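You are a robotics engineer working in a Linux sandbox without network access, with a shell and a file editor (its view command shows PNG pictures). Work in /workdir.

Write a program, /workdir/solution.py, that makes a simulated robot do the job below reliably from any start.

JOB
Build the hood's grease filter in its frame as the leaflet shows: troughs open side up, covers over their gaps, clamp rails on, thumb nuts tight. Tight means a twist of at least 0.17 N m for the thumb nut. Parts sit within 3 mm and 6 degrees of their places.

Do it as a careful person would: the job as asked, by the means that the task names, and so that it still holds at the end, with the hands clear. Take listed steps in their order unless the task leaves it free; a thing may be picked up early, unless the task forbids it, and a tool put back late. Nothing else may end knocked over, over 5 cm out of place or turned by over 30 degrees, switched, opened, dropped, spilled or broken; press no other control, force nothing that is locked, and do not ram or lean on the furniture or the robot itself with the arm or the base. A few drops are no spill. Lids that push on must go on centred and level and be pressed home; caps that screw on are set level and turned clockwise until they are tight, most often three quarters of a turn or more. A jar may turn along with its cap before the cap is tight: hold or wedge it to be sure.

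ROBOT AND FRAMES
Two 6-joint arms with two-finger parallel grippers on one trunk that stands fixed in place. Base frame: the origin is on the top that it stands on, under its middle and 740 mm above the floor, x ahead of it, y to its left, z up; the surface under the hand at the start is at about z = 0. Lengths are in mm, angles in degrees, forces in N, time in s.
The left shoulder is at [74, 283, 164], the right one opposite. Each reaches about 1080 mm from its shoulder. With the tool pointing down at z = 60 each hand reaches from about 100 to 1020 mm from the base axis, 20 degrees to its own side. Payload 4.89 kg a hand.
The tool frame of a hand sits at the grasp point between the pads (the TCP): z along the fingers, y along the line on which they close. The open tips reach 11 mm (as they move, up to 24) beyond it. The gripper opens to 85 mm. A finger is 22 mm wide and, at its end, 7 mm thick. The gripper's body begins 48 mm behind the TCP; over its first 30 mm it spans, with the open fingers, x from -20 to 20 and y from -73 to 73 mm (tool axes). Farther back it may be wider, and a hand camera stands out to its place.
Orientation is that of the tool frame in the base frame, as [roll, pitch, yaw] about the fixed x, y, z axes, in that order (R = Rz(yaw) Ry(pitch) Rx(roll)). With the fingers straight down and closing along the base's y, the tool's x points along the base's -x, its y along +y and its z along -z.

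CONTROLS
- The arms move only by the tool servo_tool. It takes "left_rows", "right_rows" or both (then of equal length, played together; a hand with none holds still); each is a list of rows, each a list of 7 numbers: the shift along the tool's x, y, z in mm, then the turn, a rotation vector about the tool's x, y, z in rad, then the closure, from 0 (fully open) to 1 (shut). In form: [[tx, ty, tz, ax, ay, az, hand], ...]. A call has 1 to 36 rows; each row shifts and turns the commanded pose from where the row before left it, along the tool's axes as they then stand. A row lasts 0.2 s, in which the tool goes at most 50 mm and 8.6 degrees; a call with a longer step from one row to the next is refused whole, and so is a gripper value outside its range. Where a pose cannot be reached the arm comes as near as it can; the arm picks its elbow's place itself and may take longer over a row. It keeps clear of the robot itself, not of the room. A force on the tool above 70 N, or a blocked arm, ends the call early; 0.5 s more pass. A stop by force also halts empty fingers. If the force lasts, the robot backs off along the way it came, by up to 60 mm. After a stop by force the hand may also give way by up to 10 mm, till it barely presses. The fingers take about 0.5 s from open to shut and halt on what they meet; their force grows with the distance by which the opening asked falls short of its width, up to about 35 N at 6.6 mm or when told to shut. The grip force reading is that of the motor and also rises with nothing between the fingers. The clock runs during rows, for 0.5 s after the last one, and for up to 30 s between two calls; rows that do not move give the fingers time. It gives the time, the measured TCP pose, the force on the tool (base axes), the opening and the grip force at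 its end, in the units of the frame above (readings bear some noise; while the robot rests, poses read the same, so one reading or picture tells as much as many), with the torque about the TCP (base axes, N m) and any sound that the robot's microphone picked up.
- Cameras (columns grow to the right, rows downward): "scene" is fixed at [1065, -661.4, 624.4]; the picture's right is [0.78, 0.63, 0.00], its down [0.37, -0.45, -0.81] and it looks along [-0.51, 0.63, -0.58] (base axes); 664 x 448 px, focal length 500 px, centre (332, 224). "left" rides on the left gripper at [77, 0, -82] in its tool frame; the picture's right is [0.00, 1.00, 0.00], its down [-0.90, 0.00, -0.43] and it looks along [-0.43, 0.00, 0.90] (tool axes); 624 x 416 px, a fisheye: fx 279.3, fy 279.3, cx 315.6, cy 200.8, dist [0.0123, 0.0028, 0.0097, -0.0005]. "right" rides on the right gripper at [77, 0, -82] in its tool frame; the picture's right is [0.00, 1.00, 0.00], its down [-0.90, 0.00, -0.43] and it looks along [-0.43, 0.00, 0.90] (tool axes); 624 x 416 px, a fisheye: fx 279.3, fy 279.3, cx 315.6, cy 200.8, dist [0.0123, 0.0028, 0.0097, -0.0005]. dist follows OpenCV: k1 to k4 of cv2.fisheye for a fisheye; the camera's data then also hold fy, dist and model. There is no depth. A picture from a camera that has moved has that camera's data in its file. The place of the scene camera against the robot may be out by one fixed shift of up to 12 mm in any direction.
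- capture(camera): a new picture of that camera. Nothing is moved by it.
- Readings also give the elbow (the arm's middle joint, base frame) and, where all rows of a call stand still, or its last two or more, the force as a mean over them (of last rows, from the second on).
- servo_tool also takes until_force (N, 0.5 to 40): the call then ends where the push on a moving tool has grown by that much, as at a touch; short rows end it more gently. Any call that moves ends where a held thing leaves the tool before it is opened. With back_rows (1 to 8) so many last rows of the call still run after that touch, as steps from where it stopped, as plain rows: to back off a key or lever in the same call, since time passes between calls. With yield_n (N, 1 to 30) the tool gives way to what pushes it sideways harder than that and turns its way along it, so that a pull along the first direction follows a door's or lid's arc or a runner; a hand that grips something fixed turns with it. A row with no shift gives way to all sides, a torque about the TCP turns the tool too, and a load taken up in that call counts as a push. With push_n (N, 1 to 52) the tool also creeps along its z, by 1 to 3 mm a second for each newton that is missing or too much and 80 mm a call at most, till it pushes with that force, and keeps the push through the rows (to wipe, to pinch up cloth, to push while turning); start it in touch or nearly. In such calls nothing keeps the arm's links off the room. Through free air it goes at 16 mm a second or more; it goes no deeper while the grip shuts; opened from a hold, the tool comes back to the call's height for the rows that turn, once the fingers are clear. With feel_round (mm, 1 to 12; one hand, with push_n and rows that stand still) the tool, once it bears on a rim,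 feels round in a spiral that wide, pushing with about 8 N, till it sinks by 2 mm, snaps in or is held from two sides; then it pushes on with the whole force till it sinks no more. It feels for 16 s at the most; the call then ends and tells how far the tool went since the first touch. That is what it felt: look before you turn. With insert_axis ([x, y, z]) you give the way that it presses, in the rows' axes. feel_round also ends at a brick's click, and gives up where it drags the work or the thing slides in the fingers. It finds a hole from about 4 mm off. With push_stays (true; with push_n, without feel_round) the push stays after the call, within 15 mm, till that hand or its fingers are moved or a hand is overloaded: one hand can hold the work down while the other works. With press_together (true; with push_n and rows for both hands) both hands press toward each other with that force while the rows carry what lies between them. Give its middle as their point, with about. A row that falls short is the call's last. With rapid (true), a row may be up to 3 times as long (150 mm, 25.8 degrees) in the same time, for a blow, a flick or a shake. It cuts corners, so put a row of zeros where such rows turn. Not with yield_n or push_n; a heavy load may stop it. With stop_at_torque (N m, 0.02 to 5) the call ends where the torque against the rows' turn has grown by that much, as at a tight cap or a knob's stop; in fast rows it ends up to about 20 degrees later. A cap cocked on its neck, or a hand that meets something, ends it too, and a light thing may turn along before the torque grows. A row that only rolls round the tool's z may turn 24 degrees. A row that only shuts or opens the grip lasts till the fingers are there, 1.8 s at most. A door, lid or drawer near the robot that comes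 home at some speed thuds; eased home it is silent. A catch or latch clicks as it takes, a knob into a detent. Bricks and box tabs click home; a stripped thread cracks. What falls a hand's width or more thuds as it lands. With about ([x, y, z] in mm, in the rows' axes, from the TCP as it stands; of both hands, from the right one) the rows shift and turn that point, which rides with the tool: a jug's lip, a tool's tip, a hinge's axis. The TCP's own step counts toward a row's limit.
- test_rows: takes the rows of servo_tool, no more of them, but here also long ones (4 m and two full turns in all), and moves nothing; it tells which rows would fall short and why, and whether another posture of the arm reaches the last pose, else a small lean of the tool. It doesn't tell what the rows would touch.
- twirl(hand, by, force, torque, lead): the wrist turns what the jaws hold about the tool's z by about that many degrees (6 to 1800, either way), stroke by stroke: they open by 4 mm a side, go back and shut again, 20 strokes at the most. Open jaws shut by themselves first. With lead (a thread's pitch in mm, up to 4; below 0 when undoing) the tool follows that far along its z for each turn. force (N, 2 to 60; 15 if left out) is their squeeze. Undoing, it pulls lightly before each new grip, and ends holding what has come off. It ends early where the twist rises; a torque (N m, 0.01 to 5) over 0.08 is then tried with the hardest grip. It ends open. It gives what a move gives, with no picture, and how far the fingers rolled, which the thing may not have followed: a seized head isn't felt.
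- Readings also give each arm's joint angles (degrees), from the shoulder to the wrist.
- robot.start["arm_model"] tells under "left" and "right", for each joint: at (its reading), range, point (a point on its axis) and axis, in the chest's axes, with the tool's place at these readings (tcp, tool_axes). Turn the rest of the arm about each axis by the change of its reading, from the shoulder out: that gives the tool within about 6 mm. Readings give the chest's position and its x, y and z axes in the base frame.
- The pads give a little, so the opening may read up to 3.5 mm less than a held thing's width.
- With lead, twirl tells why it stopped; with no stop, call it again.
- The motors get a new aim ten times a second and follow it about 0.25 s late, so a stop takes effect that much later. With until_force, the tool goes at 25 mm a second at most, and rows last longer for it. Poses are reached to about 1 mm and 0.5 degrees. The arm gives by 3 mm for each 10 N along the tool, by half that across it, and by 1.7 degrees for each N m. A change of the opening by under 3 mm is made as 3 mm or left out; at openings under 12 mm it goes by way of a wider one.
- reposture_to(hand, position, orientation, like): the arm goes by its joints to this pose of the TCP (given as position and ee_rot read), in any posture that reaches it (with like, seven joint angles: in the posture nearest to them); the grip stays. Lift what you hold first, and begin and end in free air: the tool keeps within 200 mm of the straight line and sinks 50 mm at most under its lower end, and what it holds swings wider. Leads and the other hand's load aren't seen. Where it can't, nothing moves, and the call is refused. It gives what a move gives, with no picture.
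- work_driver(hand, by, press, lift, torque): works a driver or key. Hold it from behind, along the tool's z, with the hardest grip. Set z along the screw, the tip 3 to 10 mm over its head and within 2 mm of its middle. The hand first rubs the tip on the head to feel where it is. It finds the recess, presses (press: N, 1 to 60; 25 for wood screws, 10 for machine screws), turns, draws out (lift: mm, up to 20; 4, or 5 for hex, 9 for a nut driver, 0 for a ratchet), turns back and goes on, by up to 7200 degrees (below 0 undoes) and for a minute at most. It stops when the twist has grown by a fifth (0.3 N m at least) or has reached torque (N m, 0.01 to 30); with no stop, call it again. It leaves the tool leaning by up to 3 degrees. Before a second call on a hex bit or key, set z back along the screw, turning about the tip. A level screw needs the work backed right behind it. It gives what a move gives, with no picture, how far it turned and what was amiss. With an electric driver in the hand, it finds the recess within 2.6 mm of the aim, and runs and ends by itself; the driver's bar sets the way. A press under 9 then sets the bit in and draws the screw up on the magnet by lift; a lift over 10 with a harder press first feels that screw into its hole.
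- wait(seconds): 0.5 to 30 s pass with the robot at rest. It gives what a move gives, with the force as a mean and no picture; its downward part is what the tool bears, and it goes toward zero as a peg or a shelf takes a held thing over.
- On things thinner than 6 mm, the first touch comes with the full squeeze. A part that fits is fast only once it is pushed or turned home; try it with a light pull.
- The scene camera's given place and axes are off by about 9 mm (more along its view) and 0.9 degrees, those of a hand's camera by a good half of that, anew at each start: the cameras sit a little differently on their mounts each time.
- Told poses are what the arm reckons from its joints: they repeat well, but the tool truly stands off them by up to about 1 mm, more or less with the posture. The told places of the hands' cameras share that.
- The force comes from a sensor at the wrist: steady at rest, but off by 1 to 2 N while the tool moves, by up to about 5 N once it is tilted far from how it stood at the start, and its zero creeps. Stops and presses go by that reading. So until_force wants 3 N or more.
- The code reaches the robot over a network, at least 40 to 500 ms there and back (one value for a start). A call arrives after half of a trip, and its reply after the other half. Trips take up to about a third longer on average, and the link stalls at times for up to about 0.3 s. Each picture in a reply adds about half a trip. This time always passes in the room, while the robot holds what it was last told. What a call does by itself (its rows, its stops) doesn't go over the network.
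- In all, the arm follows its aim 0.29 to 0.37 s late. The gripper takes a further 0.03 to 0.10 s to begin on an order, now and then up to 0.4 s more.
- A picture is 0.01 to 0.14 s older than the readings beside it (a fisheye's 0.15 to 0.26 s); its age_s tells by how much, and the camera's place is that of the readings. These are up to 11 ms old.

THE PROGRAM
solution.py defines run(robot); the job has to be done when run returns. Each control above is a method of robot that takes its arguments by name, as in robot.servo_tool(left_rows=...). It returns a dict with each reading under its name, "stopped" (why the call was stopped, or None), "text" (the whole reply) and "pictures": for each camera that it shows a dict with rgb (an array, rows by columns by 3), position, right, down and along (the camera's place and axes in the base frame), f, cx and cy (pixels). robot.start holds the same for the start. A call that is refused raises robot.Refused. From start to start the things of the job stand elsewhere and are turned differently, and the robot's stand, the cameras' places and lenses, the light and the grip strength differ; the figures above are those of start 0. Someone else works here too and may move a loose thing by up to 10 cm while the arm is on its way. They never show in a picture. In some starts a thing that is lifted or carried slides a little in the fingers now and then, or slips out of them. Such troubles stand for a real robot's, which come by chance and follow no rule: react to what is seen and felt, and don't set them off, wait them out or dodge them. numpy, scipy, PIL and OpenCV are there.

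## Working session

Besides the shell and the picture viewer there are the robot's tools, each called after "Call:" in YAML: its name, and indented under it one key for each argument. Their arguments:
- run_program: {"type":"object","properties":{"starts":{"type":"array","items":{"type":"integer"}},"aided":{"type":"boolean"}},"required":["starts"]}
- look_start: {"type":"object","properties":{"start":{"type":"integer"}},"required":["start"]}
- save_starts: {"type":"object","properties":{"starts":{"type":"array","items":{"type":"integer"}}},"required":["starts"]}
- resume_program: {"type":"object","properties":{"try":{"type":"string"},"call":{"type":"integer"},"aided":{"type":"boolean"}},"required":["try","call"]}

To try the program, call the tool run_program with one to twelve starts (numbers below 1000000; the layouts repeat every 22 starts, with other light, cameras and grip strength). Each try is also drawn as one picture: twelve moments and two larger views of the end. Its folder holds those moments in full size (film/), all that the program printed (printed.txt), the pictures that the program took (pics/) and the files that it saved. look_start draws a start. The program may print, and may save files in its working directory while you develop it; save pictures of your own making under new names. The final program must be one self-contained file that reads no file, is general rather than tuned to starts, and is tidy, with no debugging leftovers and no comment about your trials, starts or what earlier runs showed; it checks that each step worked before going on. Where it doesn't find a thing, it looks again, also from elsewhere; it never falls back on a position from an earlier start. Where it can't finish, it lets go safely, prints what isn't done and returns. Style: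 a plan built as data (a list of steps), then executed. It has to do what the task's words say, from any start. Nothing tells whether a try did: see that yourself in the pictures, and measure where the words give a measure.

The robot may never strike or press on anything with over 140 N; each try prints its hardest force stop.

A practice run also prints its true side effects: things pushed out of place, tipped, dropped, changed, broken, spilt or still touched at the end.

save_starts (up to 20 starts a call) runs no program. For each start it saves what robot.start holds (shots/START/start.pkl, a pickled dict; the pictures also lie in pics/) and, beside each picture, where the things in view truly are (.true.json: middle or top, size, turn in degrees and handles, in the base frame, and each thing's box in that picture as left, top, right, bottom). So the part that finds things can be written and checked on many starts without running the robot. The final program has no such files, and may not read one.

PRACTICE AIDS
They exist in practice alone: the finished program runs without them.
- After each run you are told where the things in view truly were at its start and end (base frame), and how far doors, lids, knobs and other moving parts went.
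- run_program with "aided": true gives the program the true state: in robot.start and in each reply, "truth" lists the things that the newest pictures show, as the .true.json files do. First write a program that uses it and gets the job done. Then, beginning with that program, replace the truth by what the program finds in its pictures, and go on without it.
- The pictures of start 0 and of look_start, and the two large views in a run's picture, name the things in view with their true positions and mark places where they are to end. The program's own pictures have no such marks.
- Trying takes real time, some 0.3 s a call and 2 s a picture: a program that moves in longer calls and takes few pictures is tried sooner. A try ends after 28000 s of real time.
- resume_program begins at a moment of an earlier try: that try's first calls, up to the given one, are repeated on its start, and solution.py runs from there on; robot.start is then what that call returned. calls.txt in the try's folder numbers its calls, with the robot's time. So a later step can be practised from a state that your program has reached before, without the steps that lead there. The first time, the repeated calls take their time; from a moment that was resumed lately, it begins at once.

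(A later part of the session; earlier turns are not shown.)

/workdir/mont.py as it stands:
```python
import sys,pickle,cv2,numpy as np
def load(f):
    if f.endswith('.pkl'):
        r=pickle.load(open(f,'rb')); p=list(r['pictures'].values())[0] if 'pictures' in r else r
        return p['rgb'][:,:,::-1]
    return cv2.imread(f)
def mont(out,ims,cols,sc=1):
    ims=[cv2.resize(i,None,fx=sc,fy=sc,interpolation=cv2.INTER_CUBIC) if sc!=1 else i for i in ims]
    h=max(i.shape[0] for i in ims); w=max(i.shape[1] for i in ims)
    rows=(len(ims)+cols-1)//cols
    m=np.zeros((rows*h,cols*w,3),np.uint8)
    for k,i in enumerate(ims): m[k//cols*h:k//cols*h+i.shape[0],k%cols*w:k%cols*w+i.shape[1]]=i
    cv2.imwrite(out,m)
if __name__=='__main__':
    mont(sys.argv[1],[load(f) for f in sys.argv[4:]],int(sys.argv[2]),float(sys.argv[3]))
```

```bash
cd /workdir && cat src/c_arm.py && cat src/dev_tail.txt && cat mk.sh lg.sh dev.py x_curve.py
```

```text
# ---------------------------------------------------------------- the arms

class Trouble(Exception):
    """Something did not go as planned; the step is begun afresh."""


@dataclass
class Load:
    """What a hand holds: its pose in the tool frame, and the tool's pose when it was taken."""
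    shape: Shape
    pose: np.ndarray
    taken_at: np.ndarray
    width: float


class Arm:
    def __init__(self, robot, side, readings):
        self.robot, self.side, self.readings = robot, side, readings
        self.sign = 1 if side == "left" else -1
        self.closure = 0.0
        self.mount = None
        self.load = None
        self.leaflet = None
        model, chest = robot.start["arm_model"][side], np.array(robot.start["chest position"], float)
        self.moving = [low < high for low, high in model["range"]]
        self.limits, self.zero, pivots, axes = (np.array(model[key], float)[self.moving]
                                                for key in ("range", "at", "point", "axis"))
        self.pivots, self.axes = pivots + chest, axes / norm(axes, axis=1, keepdims=True)
        self.tool = shift(*(model["tcp"] + chest))
        self.tool[:3, :3] = Rotation.from_matrix(np.array(model["tool_axes"]).T).as_matrix()

    # readings

    def reading(self, name):
        return np.array(self.readings[f"{self.side}_{name}"], float)

    @property
    def pose(self):
        roll, pitch, yaw = self.reading("ee_rot")
        return shift(*self.reading("position")) @ turn(z=yaw) @ turn(y=pitch) @ turn(x=roll)

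    @property
    def angles(self):
        return self.reading("joint angles")[self.moving]

    @property
    def rolled(self):
        """How far the wrist stands clockwise of the middle of its range."""
        return -self.sign * self.angles[-1]

    @property
    def width(self):
        return float(self.reading("width"))

    @property
    def held(self):
        return [Thing(self.load.shape, self.pose @ self.load.pose)] if self.load else []

    def look(self):
        picture = self.robot.capture(camera=self.side)["pictures"][self.side]
        return View(picture, np.eye(4) if self.mount is None else self.mount, self.pose, self.width)

    # where the links would be

    def links(self, angles):
        """The joints' pivots and axes, and the tool's pose, at these angles."""
        pose, pivots, axes = np.eye(4), [], []
        for pivot, axis, angle in zip(self.pivots, self.axes, angles - self.zero):
            pivots.append(apply(pose, pivot))
            axes.append(pose[:3, :3] @ axis)
            pose = pose @ shift(*pivot) @ turn(*axis * angle) @ shift(*-pivot)
        return np.array(pivots), np.array(axes), pose @ self.tool

    def angles_for(self, tool, angles=None):
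        """The joint angles for a tool pose in the present posture, or None if it is out of reach."""
        angles = (self.angles if angles is None else angles).copy()
        for _ in range(40):
            pivots, axes, now = self.links(angles)
            error = np.r_[tool[:3, 3] - now[:3, 3], 300 * np.radians(rotation_vector(tool @ inv(now)))]
            if norm(error) < 1:
                angles[-1] = wrapped(angles[-1])
                return angles if (angles > self.limits[:, 0] + 3).all() and (angles < self.limits[:, 1] - 3).all() else None
            rates = np.vstack([np.cross(axes, now[:3, 3] - pivots).T, 300 * axes.T])
            step = np.degrees(rates.T @ np.linalg.solve(rates @ rates.T + 100 * np.eye(6), error))
            angles += step * min(1, 25 / abs(step[:-1]).max(initial=1), 60 / (abs(step[-1]) + 1))
        return None

    def rolled_back(self, tool, angle):
        """This pose, rolled so that the wrist stands that far anticlockwise of the middle of its range."""
        for roll in (0, 90):
            angles = self.angles_for(tool @ turn(z=roll))
            if angles is not None:
                return tool @ turn(z=roll + self.sign * angles[-1] - angle)
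        raise Trouble(f"the {self.side} arm cannot reach {tool[:3, 3].round()}")

    def balls(self, angles):
        """Balls that fill the arm from the shoulder to the gripper's body and camera: middles and radii."""
        (base, shoulder, elbow, wrist1, wrist2, wrist3), _, tool = self.links(angles)
        inward = (shoulder - base) / norm(shoulder - base)
        rods = [(shoulder - 100 * inward, shoulder + 20 * inward, 60), (shoulder, elbow + 131 * inward, 50),
                (elbow, wrist1, 38), (wrist1, wrist2, 44), (wrist2, wrist3, 44), (wrist3, apply(tool, [0, 0, -110]), 42),
                (*apply(tool, [[0, -50, -60], [0, 50, -60]]), 23), (*apply(tool, [[77, 0, -82], [40, 0, -130]]), 22)]
        return (np.vstack([np.linspace(a, b, 20) for a, b, _ in rods]), np.repeat([rod[2] for rod in rods], 20))

    def leaflet_room(self, angles):
        if self.leaflet is None:
            return np.inf
        middles, radii = self.balls(angles)
        local = apply(inv(self.leaflet @ turn(x=60)), middles)
        return (norm(local - local.clip([-210, 0, 0], [210, 306, 0]), axis=1) - radii).min()

    def ease(self, tool):
        """How well the arm can stand at this pose: mainly its room to the leaflet and the bench, in mm."""
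        angles = self.angles_for(tool)
        if angles is None:
            return -1000.0
        middles, radii = self.balls(angles)
        bench = (middles[:, 2] - radii).min() - BOARD
        return (min(self.leaflet_room(angles), 25) + 3 * min(bench - 20, 0) - max(abs(angles[-1]) - 160, 0)
                - 0.02 * abs(angles[-1] - self.angles[-1]))

    # moving

    def servo(self, rows, **options):
        """Plays the rows; returns why they were stopped, or None."""
        for first in range(0, len(rows), 36):
            batch = [[float(value) for value in row] for row in rows[first:first + 36]]
            self.readings.update(self.robot.servo_tool(**{f"{self.side}_rows": batch}, **options))
            if self.load and self.width < self.load.width - 4:
                name, self.load = self.load.shape.name, None
                raise Trouble(f"the {name} has left the {self.side} hand")
            if self.readings["stopped"]:
                return self.readings["stopped"]
        return None

    def still(self):
        return [0, 0, 0, 0, 0, 0, self.closure]

    def rows_through(self, goals, stride):
        """Straight ways from pose to pose that keep the wrist in its range, slow where the leaflet is near."""
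        rows, start, angles = [], self.pose, self.angles
        for goal in goals:
            reached = self.angles_for(goal, angles)
            if reached is None:
                raise Trouble(f"the {self.side} arm cannot reach {goal[:3, 3].round()}")
            (yaw, swing), (goal_yaw, goal_swing) = yaw_and_swing(start), yaw_and_swing(goal)
            rough = self.sign * ((reached - angles)[-1] - (reached - angles)[0])
            spin = rough + wrapped(goal_yaw - yaw - rough)

            def between(share):
                return tool_at(start[:3, 3] + share * (goal - start)[:3, 3], yaw + share * spin,
                               swing + share * (goal_swing - swing))

            count = int(max(gap(start, goal) / stride, (abs(spin) + norm(goal_swing - swing)) / 8.3)) + 1
            last = start
            for index in range(count):
                found = self.angles_for(between((index + 1) / count), angles)
                angles = angles if found is None else found
                parts = int(gap(start, goal) / count / 16) + 1 if self.leaflet_room(angles) < 5 else 1
                for part in range(parts):
                    pose = between((index + (part + 1) / parts) / count)
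                    step, last = inv(last) @ pose, pose
                    rows.append([*step[:3, 3], *np.radians(rotation_vector(step)), self.closure])
            start, angles = goal, reached
        return rows

    def move(self, *goals, opening=None, stride=45.0):
        """Goes through free air by way of these poses, and comes to rest at the last."""
        if opening is not None:
            self.closure = 1 - opening / 85.2
        stopped = self.servo(self.rows_through(goals, stride) + [self.still()])
        if not stopped and gap(self.pose, goals[-1]) > 5:
            stopped = self.servo(self.rows_through(goals[-1:], stride) + [self.still()])
        if stopped or gap(self.pose, goals[-1]) > 5:
            raise Trouble(f"the {self.side} arm fell short of {goals[-1][:3, 3].round()}: {stopped}")

    def travel(self, goal, height=115.0, opening=None):
        """Goes up to the height, across, and down to the goal."""
        def raised(pose):
            return shift(z=max(0, height - pose[2, 3])) @ pose

        if opening is not None and self.pose[2, 3] < height - 10:
            self.move(raised(self.pose))
        up = [raised(self.pose)] if self.pose[2, 3] < height - 3 else []
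        down = [raised(goal)] if goal[2, 3] < height - 3 else []
        self.move(*up, *down, goal, opening=opening)

    def align(self, goal, within=0.5):
        for _ in range(3):
            if gap(self.pose, goal) < within and norm(rotation_vector(inv(self.pose) @ goal)) < 0.3:
                return
            self.move(goal, stride=20)

    def feel_towards(self, goal, force=5.0):
        """Goes slowly to the goal or to a touch on the way; returns how far short it is."""
        self.servo(self.rows_through([goal], 3.5), until_force=force)
        return gap(self.pose, goal)

    def set_opening(self, opening):
        self.closure = 1 - opening / 85.2
        self.servo([self.still()])

    def let_go(self, opening):
        self.load = None
        self.set_opening(opening)

    def roll(self, angle, rate, lead=0.0, **options):
        """Rolls the tool about its own z; returns the angle that it turned, and whether it was stopped."""
        count = int(abs(angle) / rate) + 1
        before = self.rolled
        stopped = self.servo([[0, 0, lead * angle / 360 / count, 0, 0, np.radians(angle / count), self.closure]] * count,
                             **options)
        return self.rolled - before, bool(stopped)


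# ---- development only
import os, pickle, time, json
_LOG = open("log.txt", "w")
_STATE = {"n": 0, "pic": 0, "clock": 0}
def _fmt(x):
    if isinstance(x, Fit): return "fit[%.2f %.2f %.2f]" % (x.lengthwise, x.crosswise, x.share)
    if isinstance(x, Thing): return "%s%s%.2f" % (x.shape.name[:5], _fmt(x.pose), x.sure)
    if isinstance(x, np.ndarray) and x.shape == (4, 4):
        return "(%.1f %.1f %.1f y%.1f r%.1f p%.1f)" % (*x[:3, 3], *Rotation.from_matrix(x[:3, :3]).as_euler("ZYX", degrees=True)[[0, 2, 1]])
    if isinstance(x, np.ndarray): return str(np.round(x, 2).tolist())
    if isinstance(x, float): return "%.2f" % x
    return str(x)
def note(*a):
    print("c%d p%d t%.0f" % (_STATE["n"], _STATE["pic"], _STATE["clock"]), *map(_fmt, a), file=_LOG, flush=True)
    if a[0] == "DONE":
        j = _STATE["job"]
        pickle.dump(dict(step=a[1], mounts={k: v.mount for k, v in j.arms.items()}, closure={k: v.closure for k, v in j.arms.items()}, frame=j.frame.pose, leaflet=j.leaflet and j.leaflet.pose,
                         built=[(t.shape.name, t.pose) for t in j.built], loose=[(t.shape.name, t.pose, t.sure) for t in j.loose]), open("state_%d.pkl" % _STATE["n"], "wb"))
RESUME = None
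def _restore(j):
    global PLAN
    st = pickle.load(open(RESUME, "rb")); K = {k.shape.name: k for k in j.free}
    _STATE["n"] = int(RESUME.split("_")[-1][:-4])
    j.frame = Thing(FRAME, st["frame"])
    if st["leaflet"] is not None: j.leaflet = Thing(LEAFLET, st["leaflet"])
    for k, a in j.arms.items(): a.mount, a.closure, a.leaflet = st["mounts"][k], st["closure"][k], st["leaflet"]
    for n, p in st["built"]: j.build_in(K[n], j.seat_under(K[n], j.frame.pose @ p, 10), p)
    j.loose = [Thing(K[n].shape, p, s) for n, p, s in st["loose"]]
    PLAN = PLAN[[s.name for s in PLAN].index(st["step"]) + 1:]
def curve(arm):
    pass
class _Robot:
    def __init__(s, r):
        s.r, s.start, s.Refused = r, dict(r.start), r.Refused
        if RESUME and "arm_model" not in s.start: s.start["arm_model"] = pickle.load(open(os.path.dirname(RESUME) + "/model.pkl", "rb"))
        pickle.dump(s.start["arm_model"], open("model.pkl", "wb"))
    def __getattr__(s, name):
        def call(**k):
            out = getattr(s.r, name)(**k)
            _STATE["n"] += 1; _STATE["clock"] = out.get("clock", _STATE["clock"])
            if out.get("stopped") and "torque grew" not in out["stopped"] and "push" not in out["stopped"][:90]: note("  stop:", out["stopped"][:200])
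            for l in out.get("text", "").split("\n"):
                if "sound" in l or "hear" in l or "thud" in l or "crack" in l: note("  text:", l[:200])
            if name == "capture":
                _STATE["pic"] += 1
                _STATE["last"] = out
            return out
        return call
_look = Arm.look
def _devlook(self):
    v = _look(self)
    out = _STATE["last"]; p = dict(out["pictures"][self.side]); rgb = p.pop("rgb")
    job = _STATE["job"]
    pickle.dump(dict(pic=p, png=cv2.imencode(".png", np.asarray(rgb))[1], side=self.side, mount=self.mount, tool=self.pose, width=self.width, truth=out.get("truth"),
                     load=self.load and (self.load.shape.name, self.load.pose), frame=job.frame and job.frame.pose,
                     built=[(t.shape.name, t.pose) for t in job.built], loose=[(t.shape.name, t.pose) for t in job.loose]), open("v%03d.pkl" % _STATE["pic"], "wb"))
    return v
Arm.look = _devlook
_init = Job.__init__
def _devinit(self, robot):
    _init(self, robot); _STATE["job"] = self
    if RESUME: _restore(self)
Job.__init__ = _devinit
_run = run
def run(robot):
    cv2.setNumThreads(1)
    t = time.time()
    try: _run(_Robot(robot))
    finally: note("END real %.0f cpu %.0f" % (time.time() - t, time.process_time()))
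#!/bin/bash
# mk.sh [extra.py ...] : development build
cd /workdir; cat src/[a-z]_*.py src/dev_tail.txt "$@" > solution.py; python3 -m py_compile solution.py && wc -l solution.py
#!/bin/bash
# lg.sh run [from] [to]
sed -e 's/stopped in row \([0-9]*\) (\([a-z]*\) hand): the force on the tool changed.*/touch/' -e 's/r-\?0\.0 p-\?0\.0)/)/g' -e 's/fit\[/[/g' /workdir/runs/$1/log.txt | grep -v 'stop: touch' | awk -v a=${2:-0} -v b=${3:-99999} '{c=substr($1,2)+0; if(c>=a&&c<=b)print}' | cut -c1-${W:-200}
import sys,glob,json,pickle,time,os
src=''.join(open(f).read() for f in sorted(glob.glob('/workdir/src/[a-z]_*.py')))
exec(compile(src,'sol','exec'))
np.set_printoptions(suppress=True,linewidth=200,precision=2)
from mont import mont
NOM=np.eye(4);NOM[:3,:3]=np.array([[0,1,0],[-.9027,0,-.4304],[-.4304,0,.9027]]).T;NOM[:3,3]=77,0,-81.8
def mkview(pic,mount=np.eye(4),width=85):
    v=View(pic,mount,np.eye(4),width); return View(pic,mount,v.told@inv(NOM),width)
def pk(f,mount=np.eye(4),width=None):
    r=pickle.load(open(f,'rb')); h,p=list(r['pictures'].items())[0]
    v=mkview(p,mount,width or r.get(h+'_width',85)); v.truth=r.get('truth',[]); v.hand=h; return v
def draw(v,things,sc=2,crop=None,mask=False,others=()):
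    im=v.image.clip(0,255).astype(np.uint8)[:,:,::-1].copy()
    if mask: im[v.clear==0,0]=140
    im=cv2.resize(im,None,fx=sc,fy=sc,interpolation=cv2.INTER_CUBIC)
    for k,t in enumerate(things):
        P,_=v.visible(t.shape,inv(v.pose)@t.pose,[o for o in list(things)+list(others) if o is not t])
        if len(P):
          for u in (v.project(apply(t.pose,P))+.5)*sc-.5: cv2.circle(im,(int(round(u[0])),int(round(u[1]))),0 if sc>3 else 1,[(0,0,255),(255,0,0),(255,0,255),(0,160,0)][k%4],-1)
    return im if crop is None else im[max(0,crop[1]*sc):crop[3]*sc,max(0,crop[0]*sc):crop[2]*sc]
def show(p): return '(%.1f %.1f %.1f yaw %.1f tilt %.1f)'%(*p[:3,3],heading(p[:3,0]),tilt(p))
def truth(s):
    T={}
    for f in glob.glob(f'/workdir/shots/{s%22}/pics/*.true.json'):
        t=json.load(open(f)); t=t if isinstance(t,list) else t.get('things',t)
        for x in t:
            if 'centre' in x: T[(x['name'],tuple(x['centre']))]=x
    return list(T.values())
RUNS={int(d.split('start')[1]):d for d in sorted(glob.glob('/workdir/runs/00[78]_*'))}
SH={s.name:s for s in (FRAME,TROUGH,COVER,RAIL,NUT)}
def lv(run,n,blank=True):
    d=pickle.load(open(glob.glob(f'/workdir/runs/{run}')[0]+'/v%03d.pkl'%n,'rb')); p=dict(d['pic']); p['rgb']=cv2.imdecode(d['png'],1)
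    v=View(p,np.eye(4) if d['mount'] is None else d['mount'],d['tool'],d['width']); v.d=d; v.rgb=p['rgb']; v.truth=d['truth'] or []
    sh=FRAME
    for nme,q in d['built']: sh=sh.holding(SH[nme],q)
    v.frame=None if d['frame'] is None else Thing(sh,d['frame'])
    v.held=d['load'] and Thing(SH[d['load'][0]],d['tool']@d['load'][1])
    v.loose=[Thing(SH[a],b) for a,b in d['loose']]
    return v
def raw(v,sc=1): return cv2.resize(v.rgb[:,:,::-1],None,fx=sc,fy=sc,interpolation=cv2.INTER_CUBIC)
def sheet(ims,cols,out='/workdir/view/a.png',labels=None):
    ims=[i.copy() for i in ims]
    if labels:
        for i,l in zip(ims,labels): cv2.putText(i,str(l),(4,16),0,0.55,(0,0,255),2)
    while len(ims)%cols: ims.append(np.zeros_like(ims[0]))
    cv2.imwrite(out,np.vstack([np.hstack(ims[i:i+cols]) for i in range(0,len(ims),cols)]))
def curve(arm):
    for i in range(30):
        arm.roll(4, 4.1); T = arm.reading("wrist_torque")[2]
        note("curve", float(arm.rolled), float(T), arm.reading("wrist_force"))
        if abs(T) > 0.27: break
```

```bash
cd /workdir && cat src/d_job.py
```

```text
# ---------------------------------------------------------------- the job

@dataclass(frozen=True, eq=False)
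class Kind:
    """How one kind of part is handled; the heights are those of its underside."""
    shape: Shape
    side: str  # the arm on whose side it is laid out
    seats: list  # its places in the frame
    grip: np.ndarray  # the tool's pose on it
    openings: tuple  # of the fingers on their way down to it, widest first
    squeeze: float  # the opening asked to hold it
    width: float  # the opening read when it is held
    release: float  # the opening that frees it in the frame
    carry: float  # its height on the way
    aside: tuple  # how far from its seat it is held for a free look at that
    hover: float  # its height for the last look
    play: tuple  # how far it may have slid in the fingers, along and about its axes


def grip_at(along, height):
    return shift(along, 0, height) @ turn(x=180)


TROUGHS = Kind(TROUGH, "right", [shift(0, y, 3) for y in (-90, -30, 30, 90)], grip_at(10, 25.5), (52, 46),
               squeeze=31, width=39.9, release=47, carry=65, aside=(35, 0), hover=36, play=(4, .02, .05, .02, 3, .02))
COVERS = Kind(COVER, "left", [shift(0, y, 14) for y in (-60, 0, 60)], grip_at(24, 27), (52, 46),
              squeeze=31, width=39.9, release=47, carry=65, aside=(35, 0), hover=36, play=(4, .02, .05, .02, 3, .02))
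RAILS = Kind(RAIL, "left", [shift(x, 0, 32) @ turn(z=90) for x in (121, -121)], grip_at(8, 44.5), (30,),
             squeeze=0, width=12, release=20, carry=82, aside=(0, 40), hover=52, play=(4, 1, 2, 1, 3, 1))
NUTS = Kind(NUT, "right", [shift(x, y, 35) for x, y in STUDS], grip_at(0, 26.5), (36, 32),
            squeeze=15, width=24, release=33, carry=82, aside=(-35, 0), hover=70, play=(2, .3, 1, .02, 5, .02))

APPROACH = 19.0  # the way from the last look at a part down to the grip
ON_STUD = 41.5  # the height of a nut that has dropped onto the start of its thread
STROKE = 150.0  # how far the wrist rolls to either side when it turns a nut
TIGHT = 0.26  # N m
RETRIES = [(0, 0), (0, 0), (1.2, 0), (-1.2, 0), (0, 1.2), (0, -1.2), (0, 0)]  # shifts for a part that is caught
FLAT = (4, 4, 0.5, 0.02, 0.02, 1.5)  # the spread of a fit that only slides and turns on the bench


def lookouts(arm):
    """Poses for a look over the frame and its front, and over the middle, far and near parts of the arm's side."""
    y = 300 * arm.sign
    return {"frame": tool_at((520, 40, 300)), "front": tool_at((600, 0, 280)) @ turn(y=-10),
            "side": tool_at((510, y, 300)), "far": tool_at((560, y, 300)) @ turn(y=-15),
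            "near": tool_at((450, y, 300)) @ turn(y=15), "outer": tool_at((480, 1.6 * y, 300))}


def resting(pose, heights):
    """A pose that is all but level and at one of these heights is taken to be just that."""
    height = min(heights, key=lambda z: abs(z - pose[2, 3]))
    return shift(z=height) @ on_bench(pose) if tilt(pose) < 2.5 and abs(height - pose[2, 3]) < 4 else pose


class Job:
    def __init__(self, robot):
        self.robot = robot
        readings = dict(robot.start)
        self.arms = {side: Arm(robot, side, readings) for side in ("right", "left")}
        self.frame = None  # with all that has been built into it
        self.free = {kind: list(kind.seats) for kind in (TROUGHS, COVERS, RAILS, NUTS)}
        self.built = []  # the parts in their seats, in the frame's own axes
        self.loose = []  # the parts that have been seen lying about
        self.failures = []  # the places where a part has been tried in vain
        self.target = None  # the place of the part that is being tried
        self.leaflet = None

    # the arms' turns

    def park(self, arm):
        pose = tool_at((400, 330 * arm.sign, 450))
        if gap(arm.pose, pose) > 10:
            arm.travel(pose)

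    def use(self, side):
        for arm in self.arms.values():
            if arm.side != side:
                self.park(arm)
        return self.arms[side]

    def look_from(self, arm, pose):
        arm.travel(pose, opening=85)
        return arm.look()

    # the frame

    def search_frame(self, arm, first):
        shape, places = self.frame.shape if self.frame else FRAME, lookouts(arm)
        for name in dict.fromkeys((first, "frame", "front", "side")):
            view = self.look_from(arm, places[name])
            pose = find_frame(shape, view, (480, 40), 200)
            if pose is not None:
                if self.frame and pose[:3, 0] @ self.frame.pose[:3, 0] < 0:
                    pose = pose @ turn(z=180)
                self.frame = Thing(shape, pose)
                return view
        raise Trouble("the frame is not to be seen")

    def survey(self, side):
        """Finds the frame and the leaflet, and learns from the frame how the hand's camera truly sits."""
        arm = self.use(side)
        views = [self.search_frame(arm, "side")]
        x, y = self.frame.pose[:2, 3]
        for place, yaw in (((x, y - 17 * arm.sign, 220), 90), ((x - 40, y, 300), 180)):
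            views.append(self.look_from(arm, tool_at(place, -arm.sign * yaw)))
        found = calibrate(views, self.frame.shape, self.frame.pose)
        if found is None:
            raise Trouble("the views of the frame do not agree")
        arm.mount, self.frame.pose = found
        for view in views:
            view.pose = view.told @ arm.mount
        leaflet = find_leaflet(views[1:])
        if leaflet is not None:
            self.leaflet = Thing(LEAFLET, leaflet)
            for each in self.arms.values():
                each.leaflet = leaflet
        note("survey", self.frame.pose, leaflet, arm.mount)

    def refit_frame(self, views, others=()):
        shape = self.frame.shape
        near = likeliest(shape, around(self.frame.pose, span(8, 2), span(8, 2), yaws=span(2, 1)), views, 2, others)
        fit = best_fit(refine(shape, pose, views, FLAT, (4, 3, 2, 1.5), others) for pose in near)
        note("frame", fit, inv(self.frame.pose) @ fit.pose)
        if not fit.holds(0.4):
            raise Trouble("the frame is not where it was")
        self.frame.pose = fit.pose

    def seat_under(self, kind, pose, within):
        """The free seat, if any, whose middle is this near to the pose, seen from above."""
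        local = inv(self.frame.pose) @ pose
        return next((seat for seat in self.free[kind] if norm((local - seat)[:2, 3]) < within), None)

    def build_in(self, kind, seat, pose):
        self.free[kind] = [other for other in self.free[kind] if other is not seat]
        self.built.append(Thing(kind.shape, pose))
        self.frame = Thing(self.frame.shape.holding(kind.shape, pose), self.frame.pose)

    # finding the loose parts

    def scan(self, kind, view):
        """Notes the loose parts that this view shows."""
        centre = np.r_[np.clip(view.pose[0, 3] + 60, 420, 520), view.pose[1, 3]]
        built = [Thing(part.shape, self.frame.pose @ part.pose) for part in self.built]
        if kind is NUTS:
            for part in built:
                if part.shape is NUT:
                    view.blank(part.middle + 1.6 * (part.corners - part.middle))
            found = [nut for nut in find_nuts(view, centre, 360) if 100 < nut.middle[0] < 740
                     and not (self.leaflet and LEAFLET.hides(apply(inv(self.leaflet.pose), [nut.middle]),
                                                             apply(inv(self.leaflet.pose), view.pose[:3, 3]))[0])]
        else:
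            shapes = [COVER, RAIL] if kind is COVERS else [kind.shape]
            found = [bar for shape in shapes for z in ((BOARD, 30) if self.failures else (BOARD,))
                     for bar in find_bars(shape, view, centre, 240, z)]
            found = [bar for bar in found if (self.frame.distance(apply(bar.pose, bar.shape.steel)) < -3).mean() < 0.3
                     and not any(part.shape is bar.shape and gap(part.pose, bar.pose) < 20 for part in built)]
        kept = []
        for thing in sorted(found, key=lambda thing: -thing.sure):
            if not any(overlap(thing, other) and abs(thing.pose[:3, 0] @ other.pose[:3, 0]) > 0.95 for other in kept):
                kept.append(thing)
        self.loose = kept + [thing for thing in self.loose if not any(overlap(thing, new) for new in kept)]
        note("scan", *kept)

    def promise(self, thing):
        return thing.sure - 0.25 * sum(norm(thing.middle[:2] - place[:2]) < 25 for place in self.failures)

    def seek(self, kind):
        """The next part of this kind: what lies on the frame or on other parts goes first."""
        def known(least):
            return [thing for thing in self.loose if thing.shape is kind.shape and self.promise(thing) > least]

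        other = "left" if kind.side == "right" else "right"
        tour = ([(kind.side, name) for name in ("front", "far", "near", "outer", "frame")]
                + [(other, "far"), (other, "near")] if kind is NUTS
                else [(kind.side, name) for name in ("side", "far", "near", "outer", "frame")])
        for side, name in tour:
            if known(0.7):
                break
            arm = self.use(side)
            self.scan(kind, self.look_from(arm, lookouts(arm)[name]))
        candidates = known(0.7) or known(0.0)
        if not candidates:
            raise Trouble(f"no {kind.shape.name} is to be seen")
        thing = max(candidates, key=lambda thing: overlap(thing, self.frame) + (
            0.001 * thing.middle[1] if kind is NUTS else self.promise(thing) + 0.1 * (thing.middle[2] > 30)))
        self.loose.remove(thing)
        self.target = thing.middle
        return thing

    # taking a part and setting it down

    def room(self, tool, opening):
        """How far the fingers at this pose are from the frame and the loose parts."""
        points = apply(tool, np.vstack([halfway(corners) for corners in hand_boxes(opening)]))
        return min(thing.distance(points).min() for thing in self.loose + [self.frame])

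    def take(self, arm, kind, thing, grip, opening):
        """Grips the part with the tool at the pose grip on it, and lifts it."""
        back = shift(z=-APPROACH)
        arm.travel(thing.pose @ grip @ back, opening=opening)
        fit = refine(kind.shape, thing.pose, [arm.look()], (2, 2, 0.05, 0.02, 0.02, 0.02 if kind is NUTS else 1),
                     (6, 4, 3, 2), self.loose + [self.frame])
        note("pre", fit, inv(thing.pose) @ fit.pose)
        if not fit.holds(0.3) or gap(fit.pose, thing.pose) > 5:
            raise Trouble(f"the {kind.shape.name} is not where it was")
        arm.align(fit.pose @ grip @ back)
        short = arm.feel_towards(fit.pose @ grip)
        if short > 6.5:
            raise Trouble(f"the fingers met something on their way down to the {kind.shape.name}")
        if short > 1.5:
            arm.move(arm.pose @ shift(z=-1))
        arm.set_opening(kind.squeeze)
        note("grip", short, arm.width)
        if abs(arm.width - kind.width) > 2.5:
            arm.let_go(opening)
            raise Trouble(f"the {kind.shape.name} is not well in the fingers")
        slid = (inv(fit.pose @ grip) @ arm.pose)[:3, 3] * [1, 0, 1]
        arm.load = Load(kind.shape, inv(grip @ shift(*slid)), arm.pose, arm.width)
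        arm.move(shift(z=25) @ arm.pose, stride=15)

    def set_down(self, arm, tool, opening):
        """Lowers what the hand holds at this pose till it is borne, and lets go."""
        arm.travel(shift(z=20) @ tool, height=125)
        arm.feel_towards(shift(z=-10) @ tool, force=4)
        arm.move(shift(z=0.7) @ arm.pose)
        arm.let_go(opening)
        arm.move(shift(z=40) @ arm.pose, stride=20)

    def refit_load(self, arm, kind):
        """Sees how the part lies in the fingers; returns the view without it."""
        view, held = arm.look(), arm.held[0]
        fit = refine(kind.shape, held.pose, [view], kind.play)
        if not fit.holds(0.5):
            starts = [held.pose @ shift(x, 0, z) @ turn(y=pitch) for pitch in span(15, 1.5)
                      for x in span(16, 2) for z in span(6, 3)]
            fit = best_fit([fit] + [refine(kind.shape, pose, [view], kind.play)
                                    for pose in likeliest(kind.shape, starts, [view], 3)])
        note("held", fit, inv(held.pose) @ fit.pose)
        if not fit.holds(0.35):
            raise Trouble(f"the {kind.shape.name} has turned in the fingers")
        arm.load.pose = inv(arm.pose) @ fit.pose
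        view.blank(arm.held[0].corners)
        return view

    def set_in(self, arm, kind, seat, rest):
        """Brings the held part over its seat and lowers it till it is borne at the height rest."""
        def tool(height, x=0.0, y=0.0):
            place = self.frame.pose @ seat @ shift(x, y, height - seat[2, 3])
            return place @ inv(arm.load.pose)

        site = tool(kind.carry, kind.aside[0], np.copysign(kind.aside[1], inv(seat)[1, 3]))
        arm.travel(site, height=site[2, 3])
        views = [self.refit_load(arm, kind)]
        self.refit_frame(views)
        for retry in RETRIES:
            arm.move(tool(kind.hover), stride=20)
            views = [views[0], self.refit_load(arm, kind)]
            self.refit_frame(views[1:] if kind in (TROUGHS, COVERS) else views)
            if kind is NUTS:
                self.refit_stud(seat, views)
            arm.align(tool(kind.hover, *retry))
            if kind.hover > 53:
                arm.move(tool(52, *retry), stride=20)
            arm.feel_towards(tool(rest - 3, *retry))
            above = (inv(self.frame.pose) @ arm.held[0].pose)[2, 3] - rest
            note("set", above, arm.reading("wrist_force"), arm.reading("wrist_torque"))
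            if above < 2.5:
                self.frame.pose = shift(*(self.frame.pose @ seat)[:3, :2] @ retry) @ self.frame.pose
                return
            arm.move(shift(z=12) @ arm.pose, stride=15)
        raise Trouble(f"the {kind.shape.name} does not go into its seat")

    # troughs, covers and rails

    def grips_on(self, arm, kind, thing, turns):
        """The best grip on a part that may be taken at any of these turns, and the opening for it."""
        def merit(choice):
            tool = thing.pose @ choice[0]
            return arm.ease(tool) + 4 * min(self.room(tool, choice[1]), 4) + 0.2 * choice[1]

        return max(((turn(z=angle) @ kind.grip, opening) for angle in turns for opening in kind.openings), key=merit)

    def inspect_bar(self, arm, kind, bar):
        grip, opening = self.grips_on(arm, kind, bar, (0, 180))
        arm.travel(shift(z=75) @ levelled(bar.pose) @ grip, opening=opening)
        view = arm.look()
        if overlap(bar, self.frame):
            self.refit_frame([view], [bar])
        fit = fit_bar(kind.shape, bar.pose, [view], self.loose + [self.frame])
        note("bar", fit, fit.pose, inv(self.frame.pose) @ fit.pose)
        if not fit.holds(0.45) or not colours_agree(kind.shape, fit.pose, view):
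            raise Trouble(f"no {kind.shape.name} lies where one was seen")
        bar.pose = resting(fit.pose, (kind.seats[0][2, 3], 32) if overlap(bar, self.frame) else (0, BOARD))

    def lay_bar(self, kind):
        bar = self.seek(kind)
        arm = self.use(kind.side)
        for _ in range(4):
            self.inspect_bar(arm, kind, bar)
            seat, local = self.seat_under(kind, bar.pose, 2.8), inv(self.frame.pose) @ bar.pose
            if seat is not None and gap(local, seat) < 3 and abs(local[:3, 0] @ seat[:3, 0]) > np.cos(np.radians(2)):
                return self.build_in(kind, seat, local)
            grip, opening = self.grips_on(arm, kind, bar, (0, 180))
            if grip[0, 0] < 0:
                bar.pose = bar.pose @ turn(z=180)
            self.take(arm, kind, bar, kind.grip, opening)
            near = self.seat_under(kind, bar.pose, 25)
            seat = max(((self.free[kind][0] if near is None else near) @ turn(z=angle) for angle in (0, 180)),
                       key=lambda seat: arm.ease(self.frame.pose @ seat @ kind.grip))
            self.set_in(arm, kind, seat, seat[2, 3])
            bar.pose = self.frame.pose @ seat
            arm.let_go(kind.release)
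            arm.move(shift(z=30) @ arm.pose, stride=15)
        raise Trouble(f"the {kind.shape.name} does not stay in its seat")

    # thumb nuts

    def refit_stud(self, seat, views):
        """Shifts the frame so that this stud is just where it shows."""
        pose = self.frame.pose @ shift(*seat[:2, 3])
        fit = refine(STUD, pose, views, (1.5, 1.5, 0.05, 0.02, 0.02, 0.02), (4, 3, 2, 1.5))
        note("stud", fit, inv(pose) @ fit.pose)
        if fit.share > 0.4 and gap(fit.pose, pose) < 2.5:
            self.frame.pose = shift(*(fit.pose - pose)[:2, 3]) @ self.frame.pose

    def inspect_nut(self, arm, nut):
        """Looks at a nut from two sides to see where and which way up it lies; returns the views."""
        place = nut.middle
        pairs = [[tool_at((*place[:2], 105), yaw + step) for step in (0, side)]
                 for yaw in range(0, 360, 40) for side in (80, -80)]
        views, spots = [], []
        for tool in max(pairs, key=lambda pair: 1.5 * arm.ease(pair[0]) + arm.ease(pair[1])):
            arm.travel(tool, height=105, opening=NUTS.openings[0])
            views.append(arm.look())
            seen = [spot.middle for spot in find_nuts(views[-1], place, 60, place[2])]
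            if not seen:
                raise Trouble("no thumb nut lies where one was seen")
            spots.append(min(seen, key=lambda spot: norm(spot - (spots[0] if spots else place))))
        wheel, off = meeting(views, spots)
        fit = fit_nut(views, wheel, [self.frame]) if off < 6 else None
        note("nut", wheel, off, fit, fit and fit.pose)
        if fit is None:
            raise Trouble("no thumb nut lies where one was seen")
        nut.pose = resting(shift(*fit.pose[:3, 3]) if tilt(fit.pose) < 4 else fit.pose, (0, BOARD))
        return views

    def nut_grip(self, arm, nut, grips, view):
        """The best of these grips (the tool's pose on the nut, a bonus), and the opening for it."""
        def merit(choice):
            (grip, bonus), opening = choice
            tool = nut.pose @ grip
            tips = apply(tool, np.vstack([halfway(corners[corners[:, 2] > 0]) for corners in hand_boxes(opening)[:5:4]]))
            low = tips[tips[:, 2] < BOARD + 1] * [1, 1, 0] + [0, 0, BOARD]
            on_board = len(low) > 0 and green(view.sample(view.project(low))[0]).any()
            return arm.ease(tool) + 4 * min(self.room(tool, opening), 5) + 0.5 * opening + bonus - 15 * on_board

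        (grip, _), opening = max(((grip, opening) for grip in grips for opening in NUTS.openings), key=merit)
        return grip, opening

    def bare_spot(self, arm):
        for name in ("side", "far", "near"):
            spot = free_board(self.look_from(arm, lookouts(arm)[name]), (500, 320 * arm.sign), 200)
            if spot is not None:
                return spot
        raise Trouble("there is no room to turn a thumb nut over")

    def turn_up(self, arm, nut, view, spot):
        """Takes a fallen nut across its wheel, tips it towards upright and sets it down on the spot."""
        wheel, lean, floor = apply(nut.pose, [0, 0, WHEEL]), tilt(nut.pose), nut.corners[:, 2].min()
        grips = []
        for towards in range(0, 360, 30) if lean > 165 else [heading(nut.pose[:3, 2])]:
            for pitch in np.array([1, 0.5, 0]) * min(30, 0.4 * lean):
                tool = tool_at(wheel, towards + 180) @ turn(y=-pitch) @ shift(z=6 - fingertip(NUTS.width))
                lowest = apply(tool, hand_boxes(NUTS.width)[0])[:, 2].min()
                grips.append((inv(nut.pose) @ shift(z=max(0, floor + 1.2 - lowest)) @ tool, 0.4 * pitch))
        grip, opening = self.nut_grip(arm, nut, grips, view)
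        self.take(arm, NUTS, nut, grip, opening)
        pitch = min(50, lean - (180 - tilt(arm.pose)))
        wheel = apply(arm.load.pose, [0, 0, WHEEL])
        tool = max((tool_at(spot + [0, 0, 13], yaw) @ turn(y=pitch) @ shift(*-wheel) for yaw in range(0, 360, 30)),
                   key=arm.ease)
        self.set_down(arm, tool, 36)
        nut.pose = shift(*spot)

    def regrip(self, arm, seat, turned):
        """Takes the nut afresh, with the wrist rolled back for a full stroke."""
        arm.set_opening(NUTS.release)
        arm.roll(-STROKE - arm.rolled, 23.5)
        place = self.frame.pose @ seat @ shift(z=max(0, ON_STUD - seat[2, 3] - turned / 360)) @ NUTS.grip
        arm.align(tool_at(place[:3, 3], yaw_and_swing(arm.pose)[0]), within=0.8)
        arm.set_opening(NUTS.squeeze)
        if abs(arm.width - NUTS.width) > 2.5:
            raise Trouble("the thumb nut is not on its stud")

    def tighten(self, arm, seat, turned):
        """Runs the nut down in quick strokes, then tightens it slowly."""
        while True:
            angle, stopped = arm.roll(STROKE - arm.rolled, 23.5, lead=1.0, stop_at_torque=0.15)
            turned += angle
            note("stroke", turned, stopped, arm.reading("wrist_force"), arm.reading("wrist_torque"), arm.width)
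            if turned > 9 * 360:
                raise Trouble("the thumb nut does not take the thread")
            self.regrip(arm, seat, turned)
            if stopped:
                break
        curve(arm)
        angle, stopped = arm.roll(120, 3.0, stop_at_torque=TIGHT)
        note("tight", turned + angle, angle, stopped, arm.reading("wrist_torque"))
        arm.set_opening(NUTS.release)
        arm.move(shift(z=30) @ arm.pose, stride=15)
        if not stopped:
            raise Trouble("the thumb nut has not come tight")

    def screw_on(self, kind):
        nut = self.seek(kind)
        tools = [tool_at((*nut.middle[:2], 40), yaw) for yaw in (0, 90, 180, 270)]
        arm = self.use(max(self.arms, key=lambda side: max(map(self.arms[side].ease, tools)) + 12 * (side == kind.side)))
        views, spot = self.inspect_nut(arm, nut), None
        for _ in range(4):
            if tilt(nut.pose) > 20:
                spot = self.bare_spot(arm) if spot is None else spot
                self.turn_up(arm, nut, views[-1], spot)
                views = self.inspect_nut(arm, nut)
        if tilt(nut.pose) > 20:
            raise Trouble("the thumb nut does not stay upright")
        seat = self.seat_under(kind, nut.pose, 4)
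        if seat is None:
            grip, opening = self.nut_grip(arm, nut, [(turn(z=a) @ kind.grip, 0) for a in range(0, 360, 20)], views[-1])
            nut.pose = nut.pose @ grip @ inv(kind.grip)
            self.take(arm, kind, nut, kind.grip, opening)
            seat = max(self.free[kind], key=lambda seat: arm.ease(tool_at(apply(self.frame.pose @ seat, [0, 0, 35]))))
            start = arm.rolled_back(tool_at(apply(self.frame.pose @ seat, [0, 0, 35])), STROKE - 10)
            yaw = heading((inv(self.frame.pose) @ start)[:3, 0])
            self.set_in(arm, kind, seat @ turn(z=yaw), ON_STUD)
            arm.load, turned = None, 0.0
            if tilt(arm.pose) < 178.5:
                self.regrip(arm, seat, turned)
        else:
            self.frame.pose = shift(*(nut.pose - self.frame.pose @ seat)[:2, 3]) @ self.frame.pose
            turned = 360 * np.clip(ON_STUD - nut.pose[2, 3], 0, 6)
            arm.travel(nut.pose @ kind.grip @ shift(z=-APPROACH), opening=kind.openings[0])
            arm.feel_towards(nut.pose @ kind.grip)
            self.regrip(arm, seat, turned)
        self.tighten(arm, seat, turned)
        self.inspect_nut(arm, nut)
        local = inv(self.frame.pose) @ nut.pose
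        note("final nut", local)
        if gap(local, seat) > 3 or tilt(local) > 6:
            raise Trouble("the thumb nut is not down on its rail")
        self.build_in(kind, seat, seat)

    # carrying out the plan

    def free_hands(self):
        """Puts back what a hand holds, and lifts the hands off the work."""
        for arm in self.arms.values():
            if arm.load:
                if arm.pose[2, 3] < 100:
                    arm.move(shift(z=25) @ arm.pose, stride=15)
                self.set_down(arm, arm.load.taken_at, arm.load.width + 8)
            elif arm.pose[2, 3] < 100:
                if arm.reading("grip_force") > 10:
                    arm.set_opening(arm.width + 8)
                arm.move(shift(z=105 - arm.pose[2, 3]) @ arm.pose, stride=20)

    def attempt(self, step, tries=7):
        for trial in range(tries):
            self.target = None
            try:
                if trial:
                    self.free_hands()
                    self.loose = []
                    if step.subject in self.free:
                        self.scan(step.subject, self.search_frame(self.use(step.subject.side), "frame"))
                step.action(self, step.subject)
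                note("DONE", step.name)
                return True
            except (Trouble, self.robot.Refused) as trouble:
                print(f"{step.name}: {trouble}")
                note("TROUBLE", str(trouble))
                if self.target is not None:
                    self.failures.append(self.target)
        return False

    def withdraw(self):
        for action in [self.free_hands] + [lambda arm=arm: self.park(arm) for arm in self.arms.values()]:
            try:
                action()
            except (Trouble, self.robot.Refused) as trouble:
                print(f"withdrawing: {trouble}")


@dataclass(frozen=True)
class Step:
    name: str
    action: object
    subject: object


PLAN = [Step(f"survey by the {side} hand", Job.survey, side) for side in ("left", "right")] + [
    Step(f"{kind.shape.name} {number}", action, kind)
    for kind, action in ((TROUGHS, Job.lay_bar), (COVERS, Job.lay_bar), (RAILS, Job.lay_bar), (NUTS, Job.screw_on))
    for number in range(1, len(kind.seats) + 1)]


def run(robot):
    job = Job(robot)
    for index, step in enumerate(PLAN):
        if not job.attempt(step):
            print("Not done:", ", ".join(step.name for step in PLAN[index:]))
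            break
    job.withdraw()
```

```bash
cd /workdir && sed -n 62,95p src/b_vision.py; cat lay.py; python3 lay.py | cut -c1-260 | head -70; nproc; free -g
```

```text
    def visible(self, shape, local, others):
        """The edge points and tangents in view of a shape at the pose local in the camera's frame."""
        eye = inv(local)[:3, 3]
        points, tangents = shape.edges(eye)
        keep = self.sample(self.pixels(apply(local, points)))[1]
        points, tangents = points[keep], tangents[keep]
        keep = ~shape.hides(points, eye)
        for other in others:
            inside = inv(other.pose) @ self.pose
            keep &= ~other.shape.hides(apply(inside @ local, points), inside[:3, 3])
        return points[keep], tangents[keep]

    def match(self, points, tangents, local, reach):
        """Looks across each edge point for a change of colour: its pixel, the normal, the offset, if found."""
        pixels = self.pixels(apply(local, points))
        along = self.pixels(apply(local, points + 0.5 * tangents)) - pixels
        along /= norm(along, axis=1, keepdims=True) + 1e-9
        normal = along[:, ::-1] * [-1, 1]
        steps = np.arange(-reach - 1, reach + 1.01, 0.5)
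        grid = (pixels[:, None, None] + normal[:, None, None] * steps[:, None, None]
                + along[:, None, None] * np.array([-1.2, 0, 1.2])[:, None])
        colours, clear = self.sample(grid)
        profile = colours.mean(2)
        slope = norm(profile[:, 2:] - profile[:, :-2], axis=2) * clear[:, 1:-1, 1]
        before, here, after = slope[:, :-2], slope[:, 1:-1], slope[:, 2:]
        steps = steps[2:-2]
        peaks = np.where((here >= before) & (here >= after) & (here > 7), np.sqrt(here), 0)
        rows, best = np.arange(len(points)), (peaks * np.exp(-(steps / reach) ** 2)).argmax(1)
        before, here, after = before[rows, best], here[rows, best], after[rows, best]
        offset = steps[best] + (0.25 * (before - after) / (before - 2 * here + after - 1e-6)).clip(-0.3, 0.3)
        return pixels + normal * offset[:, None], normal, offset, peaks[rows, best] > 0


from dev import *
for s in range(22):
    T=truth(s)
    out={}
    for x in T: out.setdefault(x['name'],[]).append(x)
    f=lambda x:'(%d,%d,%d)'%tuple(x['centre'])
    print('L',s,'F',*[f(x)+str(x.get('turn',x.get('yaw'))) for x in out.get('filter frame',[])],'| T',*[f(x) for x in out.get('baffle trough',[])],'| C',*[f(x) for x in out.get('baffle cover',[])],'| R',*[f(x) for x in out.get('clamp rail',[])],'| N',*[f(x) for x in out.get('thumb nut',[])])
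print(T[0]); print([x for x in T if x['name']=='thumb nut'][0])
L 0 F (507,16,24)95.0 | T (571,-295,17) (505,-295,17) (439,-295,17) (373,-295,17) | C (503,325,17) (437,324,17) (371,322,17) | R (635,329,26) (569,327,26) | N (654,-439,12) (584,-480,8) (684,-52,8) (624,-180,16)
L 1 F (501,8,24)91.0 | T (574,-277,17) (508,-279,17) (442,-280,17) (376,-282,17) | C (505,315,17) (439,315,17) (373,315,17) | R (646,298,26) (571,315,26) | N (638,-239,16) (648,-456,8) (671,-111,8) (583,-447,8)
L 2 F (470,10,24)89.0 | T (572,-285,17) (506,-282,17) (440,-279,17) (375,-276,17) | C (509,319,17) (443,319,17) (377,319,17) | R (641,318,26) (575,319,26) | N (524,-493,8) (594,-504,8) (659,20,8) (692,-351,8)
L 3 F (450,-4,24)175.0 | T (571,-295,17) (505,-295,17) (439,-295,17) (373,-295,17) | C (503,308,17) (437,306,17) (372,283,17) | R (646,353,26) (569,310,26) | N (534,-474,8) (658,-313,16) (614,-454,8) (669,-179,16)
L 4 F (487,7,24)95.0 | T (571,-295,17) (505,-295,17) (439,-295,17) (373,-295,17) | C (505,315,17) (439,315,17) (373,315,17) | R (660,386,26) (571,315,26) | N (674,-128,8) (641,-265,16) (433,-429,8) (612,-456,8)
L 5 F (487,105,24)91.0 | T (571,-195,17) (505,-195,17) (439,-195,17) (373,-195,17) | C (505,415,17) (439,415,17) (366,386,17) | R (637,415,26) (571,415,26) | N (683,-290,12) (685,-151,8) (656,72,8) (419,-334,8)
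L 6 F (438,18,24)0.0 | T (567,-307,17) (501,-312,17) (435,-316,17) (363,-420,17) | C (505,315,17) (439,315,17) (373,315,17) | R (658,272,26) (571,315,26) | N (703,-318,8) (613,-203,16) (625,-400,16) (626,-140,8)
L 7 F (522,12,24)93.0 | T (572,-299,17) (506,-304,17) (440,-310,17) (375,-315,17) | C (507,315,17) (441,313,17) (375,311,17) | R (639,319,26) (573,317,26) | N (699,-57,8) (671,-295,16) (638,-222,16) (674,-393,16)
L 8 F (466,96,24)89.0 | T (571,-195,17) (505,-195,17) (439,-195,17) (373,-195,17) | C (504,426,17) (439,416,17) (374,405,17) | R (634,448,26) (569,437,26) | N (645,22,8) (470,-328,11) (693,-255,8) (682,183,8)
L 9 F (485,11,24)90.0 | T (574,-319,17) (508,-316,17) (442,-313,17) (376,-310,17) | C (505,315,17) (439,315,17) (371,282,17) | R (684,298,23) (571,315,26) | N (489,-451,10) (673,-13,8) (682,83,8) (655,-107,8)
L 10 F (466,16,24)93.0 | T (571,-295,17) (505,-295,17) (439,-295,17) (373,-295,17) | C (505,315,17) (441,364,17) (373,315,17) | R (635,402,26) (571,315,26) | N (501,-495,8) (583,-460,8) (535,-162,10) (648,-123,8)
L 11 F (495,110,24)90.0 | T (571,-195,17) (505,-195,17) (439,-195,17) (373,-195,17) | C (508,417,17) (442,420,17) (376,422,17) | R (640,413,26) (574,415,26) | N (468,-388,8) (663,26,8) (394,-62,11) (674,158,8)
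L 12 F (502,56,24)87.0 | T (571,-245,17) (505,-245,17) (439,-245,17) (352,-334,17) | C (504,363,17) (438,365,17) (372,368,17) | R (635,358,26) (570,360,26) | N (651,-368,16) (678,-262,10) (687,-62,8) (352,-179,16)
L 13 F (480,3,24)88.0 | T (571,-295,17) (505,-295,17) (439,-270,17) (373,-295,17) | C (505,306,17) (439,305,17) (373,304,17) | R (668,322,26) (571,306,26) | N (692,-355,8) (684,-214,8) (662,-35,8) (538,-490,8)
L 14 F (476,15,24)82.0 | T (571,-295,17) (505,-295,17) (439,-295,17) (373,-295,17) | C (501,346,17) (435,345,17) (369,343,17) | R (678,342,24) (567,347,26) | N (202,-282,8) (664,-467,8) (678,-194,10) (665,-86,8)
L 15 F (472,46,24)-91.0 | T (571,-245,17) (505,-245,17) (439,-245,17) (373,-245,17) | C (509,366,17) (443,365,17) (377,364,17) | R (693,311,22) (575,367,26) | N (388,-389,8) (643,-409,8) (651,8,8) (564,-431,8)
L 16 F (465,14,24)3.0 | T (571,-295,17) (505,-295,17) (439,-295,17) (373,-295,17) | C (502,324,17) (436,325,17) (370,326,17) | R (635,373,26) (568,323,26) | N (615,-428,8) (668,-298,16) (645,-350,16) (651,49,8)
L 17 F (469,-2,24)86.0 | T (571,-295,17) (505,-295,17) (439,-295,17) (373,-295,17) | C (506,333,17) (440,334,17) (375,385,17) | R (638,331,26) (572,332,26) | N (621,-222,16) (374,-459,8) (689,-406,8) (686,-94,8)
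L 18 F (456,18,24)94.0 | T (568,-288,17) (502,-286,17) (436,-283,17) (472,-428,14) | C (504,327,17) (438,326,17) (372,324,17) | R (635,330,26) (570,328,26) | N (675,-107,8) (497,-163,16) (625,-463,8) (643,-23,8)
L 19 F (449,7,24)85.0 | T (571,-295,17) (509,-328,17) (439,-295,17) (373,-295,17) | C (505,315,17) (439,315,17) (373,315,17) | R (637,315,26) (571,315,26) | N (681,-389,10) (644,-82,8) (629,-333,16) (653,-452,8)
L 20 F (484,10,24)94.0 | T (571,-295,17) (505,-295,17) (439,-295,17) (338,-375,17) | C (494,306,17) (439,315,17) (373,315,17) | R (656,407,26) (571,315,26) | N (668,-459,8) (463,-472,8) (620,-361,16) (665,-68,8)
L 21 F (454,-32,24)86.0 | T (574,-354,17) (509,-349,17) (443,-345,17) (369,-351,17) | C (507,278,17) (441,283,17) (375,287,17) | R (638,270,26) (572,274,26) | N (628,-400,16) (634,-185,8) (668,-271,16) (655,-78,8)
{'name': 'filter frame', 'centre': [454.0, -32.0, 24.0], 'size': [282.0, 268.0, 48.0], 'yaw': 86.0, 'tilt': 0, 'foot_top_z': [0.0, 48.0], 'box': [-10, -115, 227, 139]}
{'name': 'thumb nut', 'centre': [628.0, -400.0, 16.0], 'size': [25.0, 25.0, 15.0], 'yaw': 37.0, 'tilt': 0, 'foot_top_z': [8.0, 23.0], 'box': [-12, 146, -2, 160]}
2
               total        used        free      shared  buff/cache   available
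Mem:               3           0           3           0           0           3
Swap:              0           0           0
```

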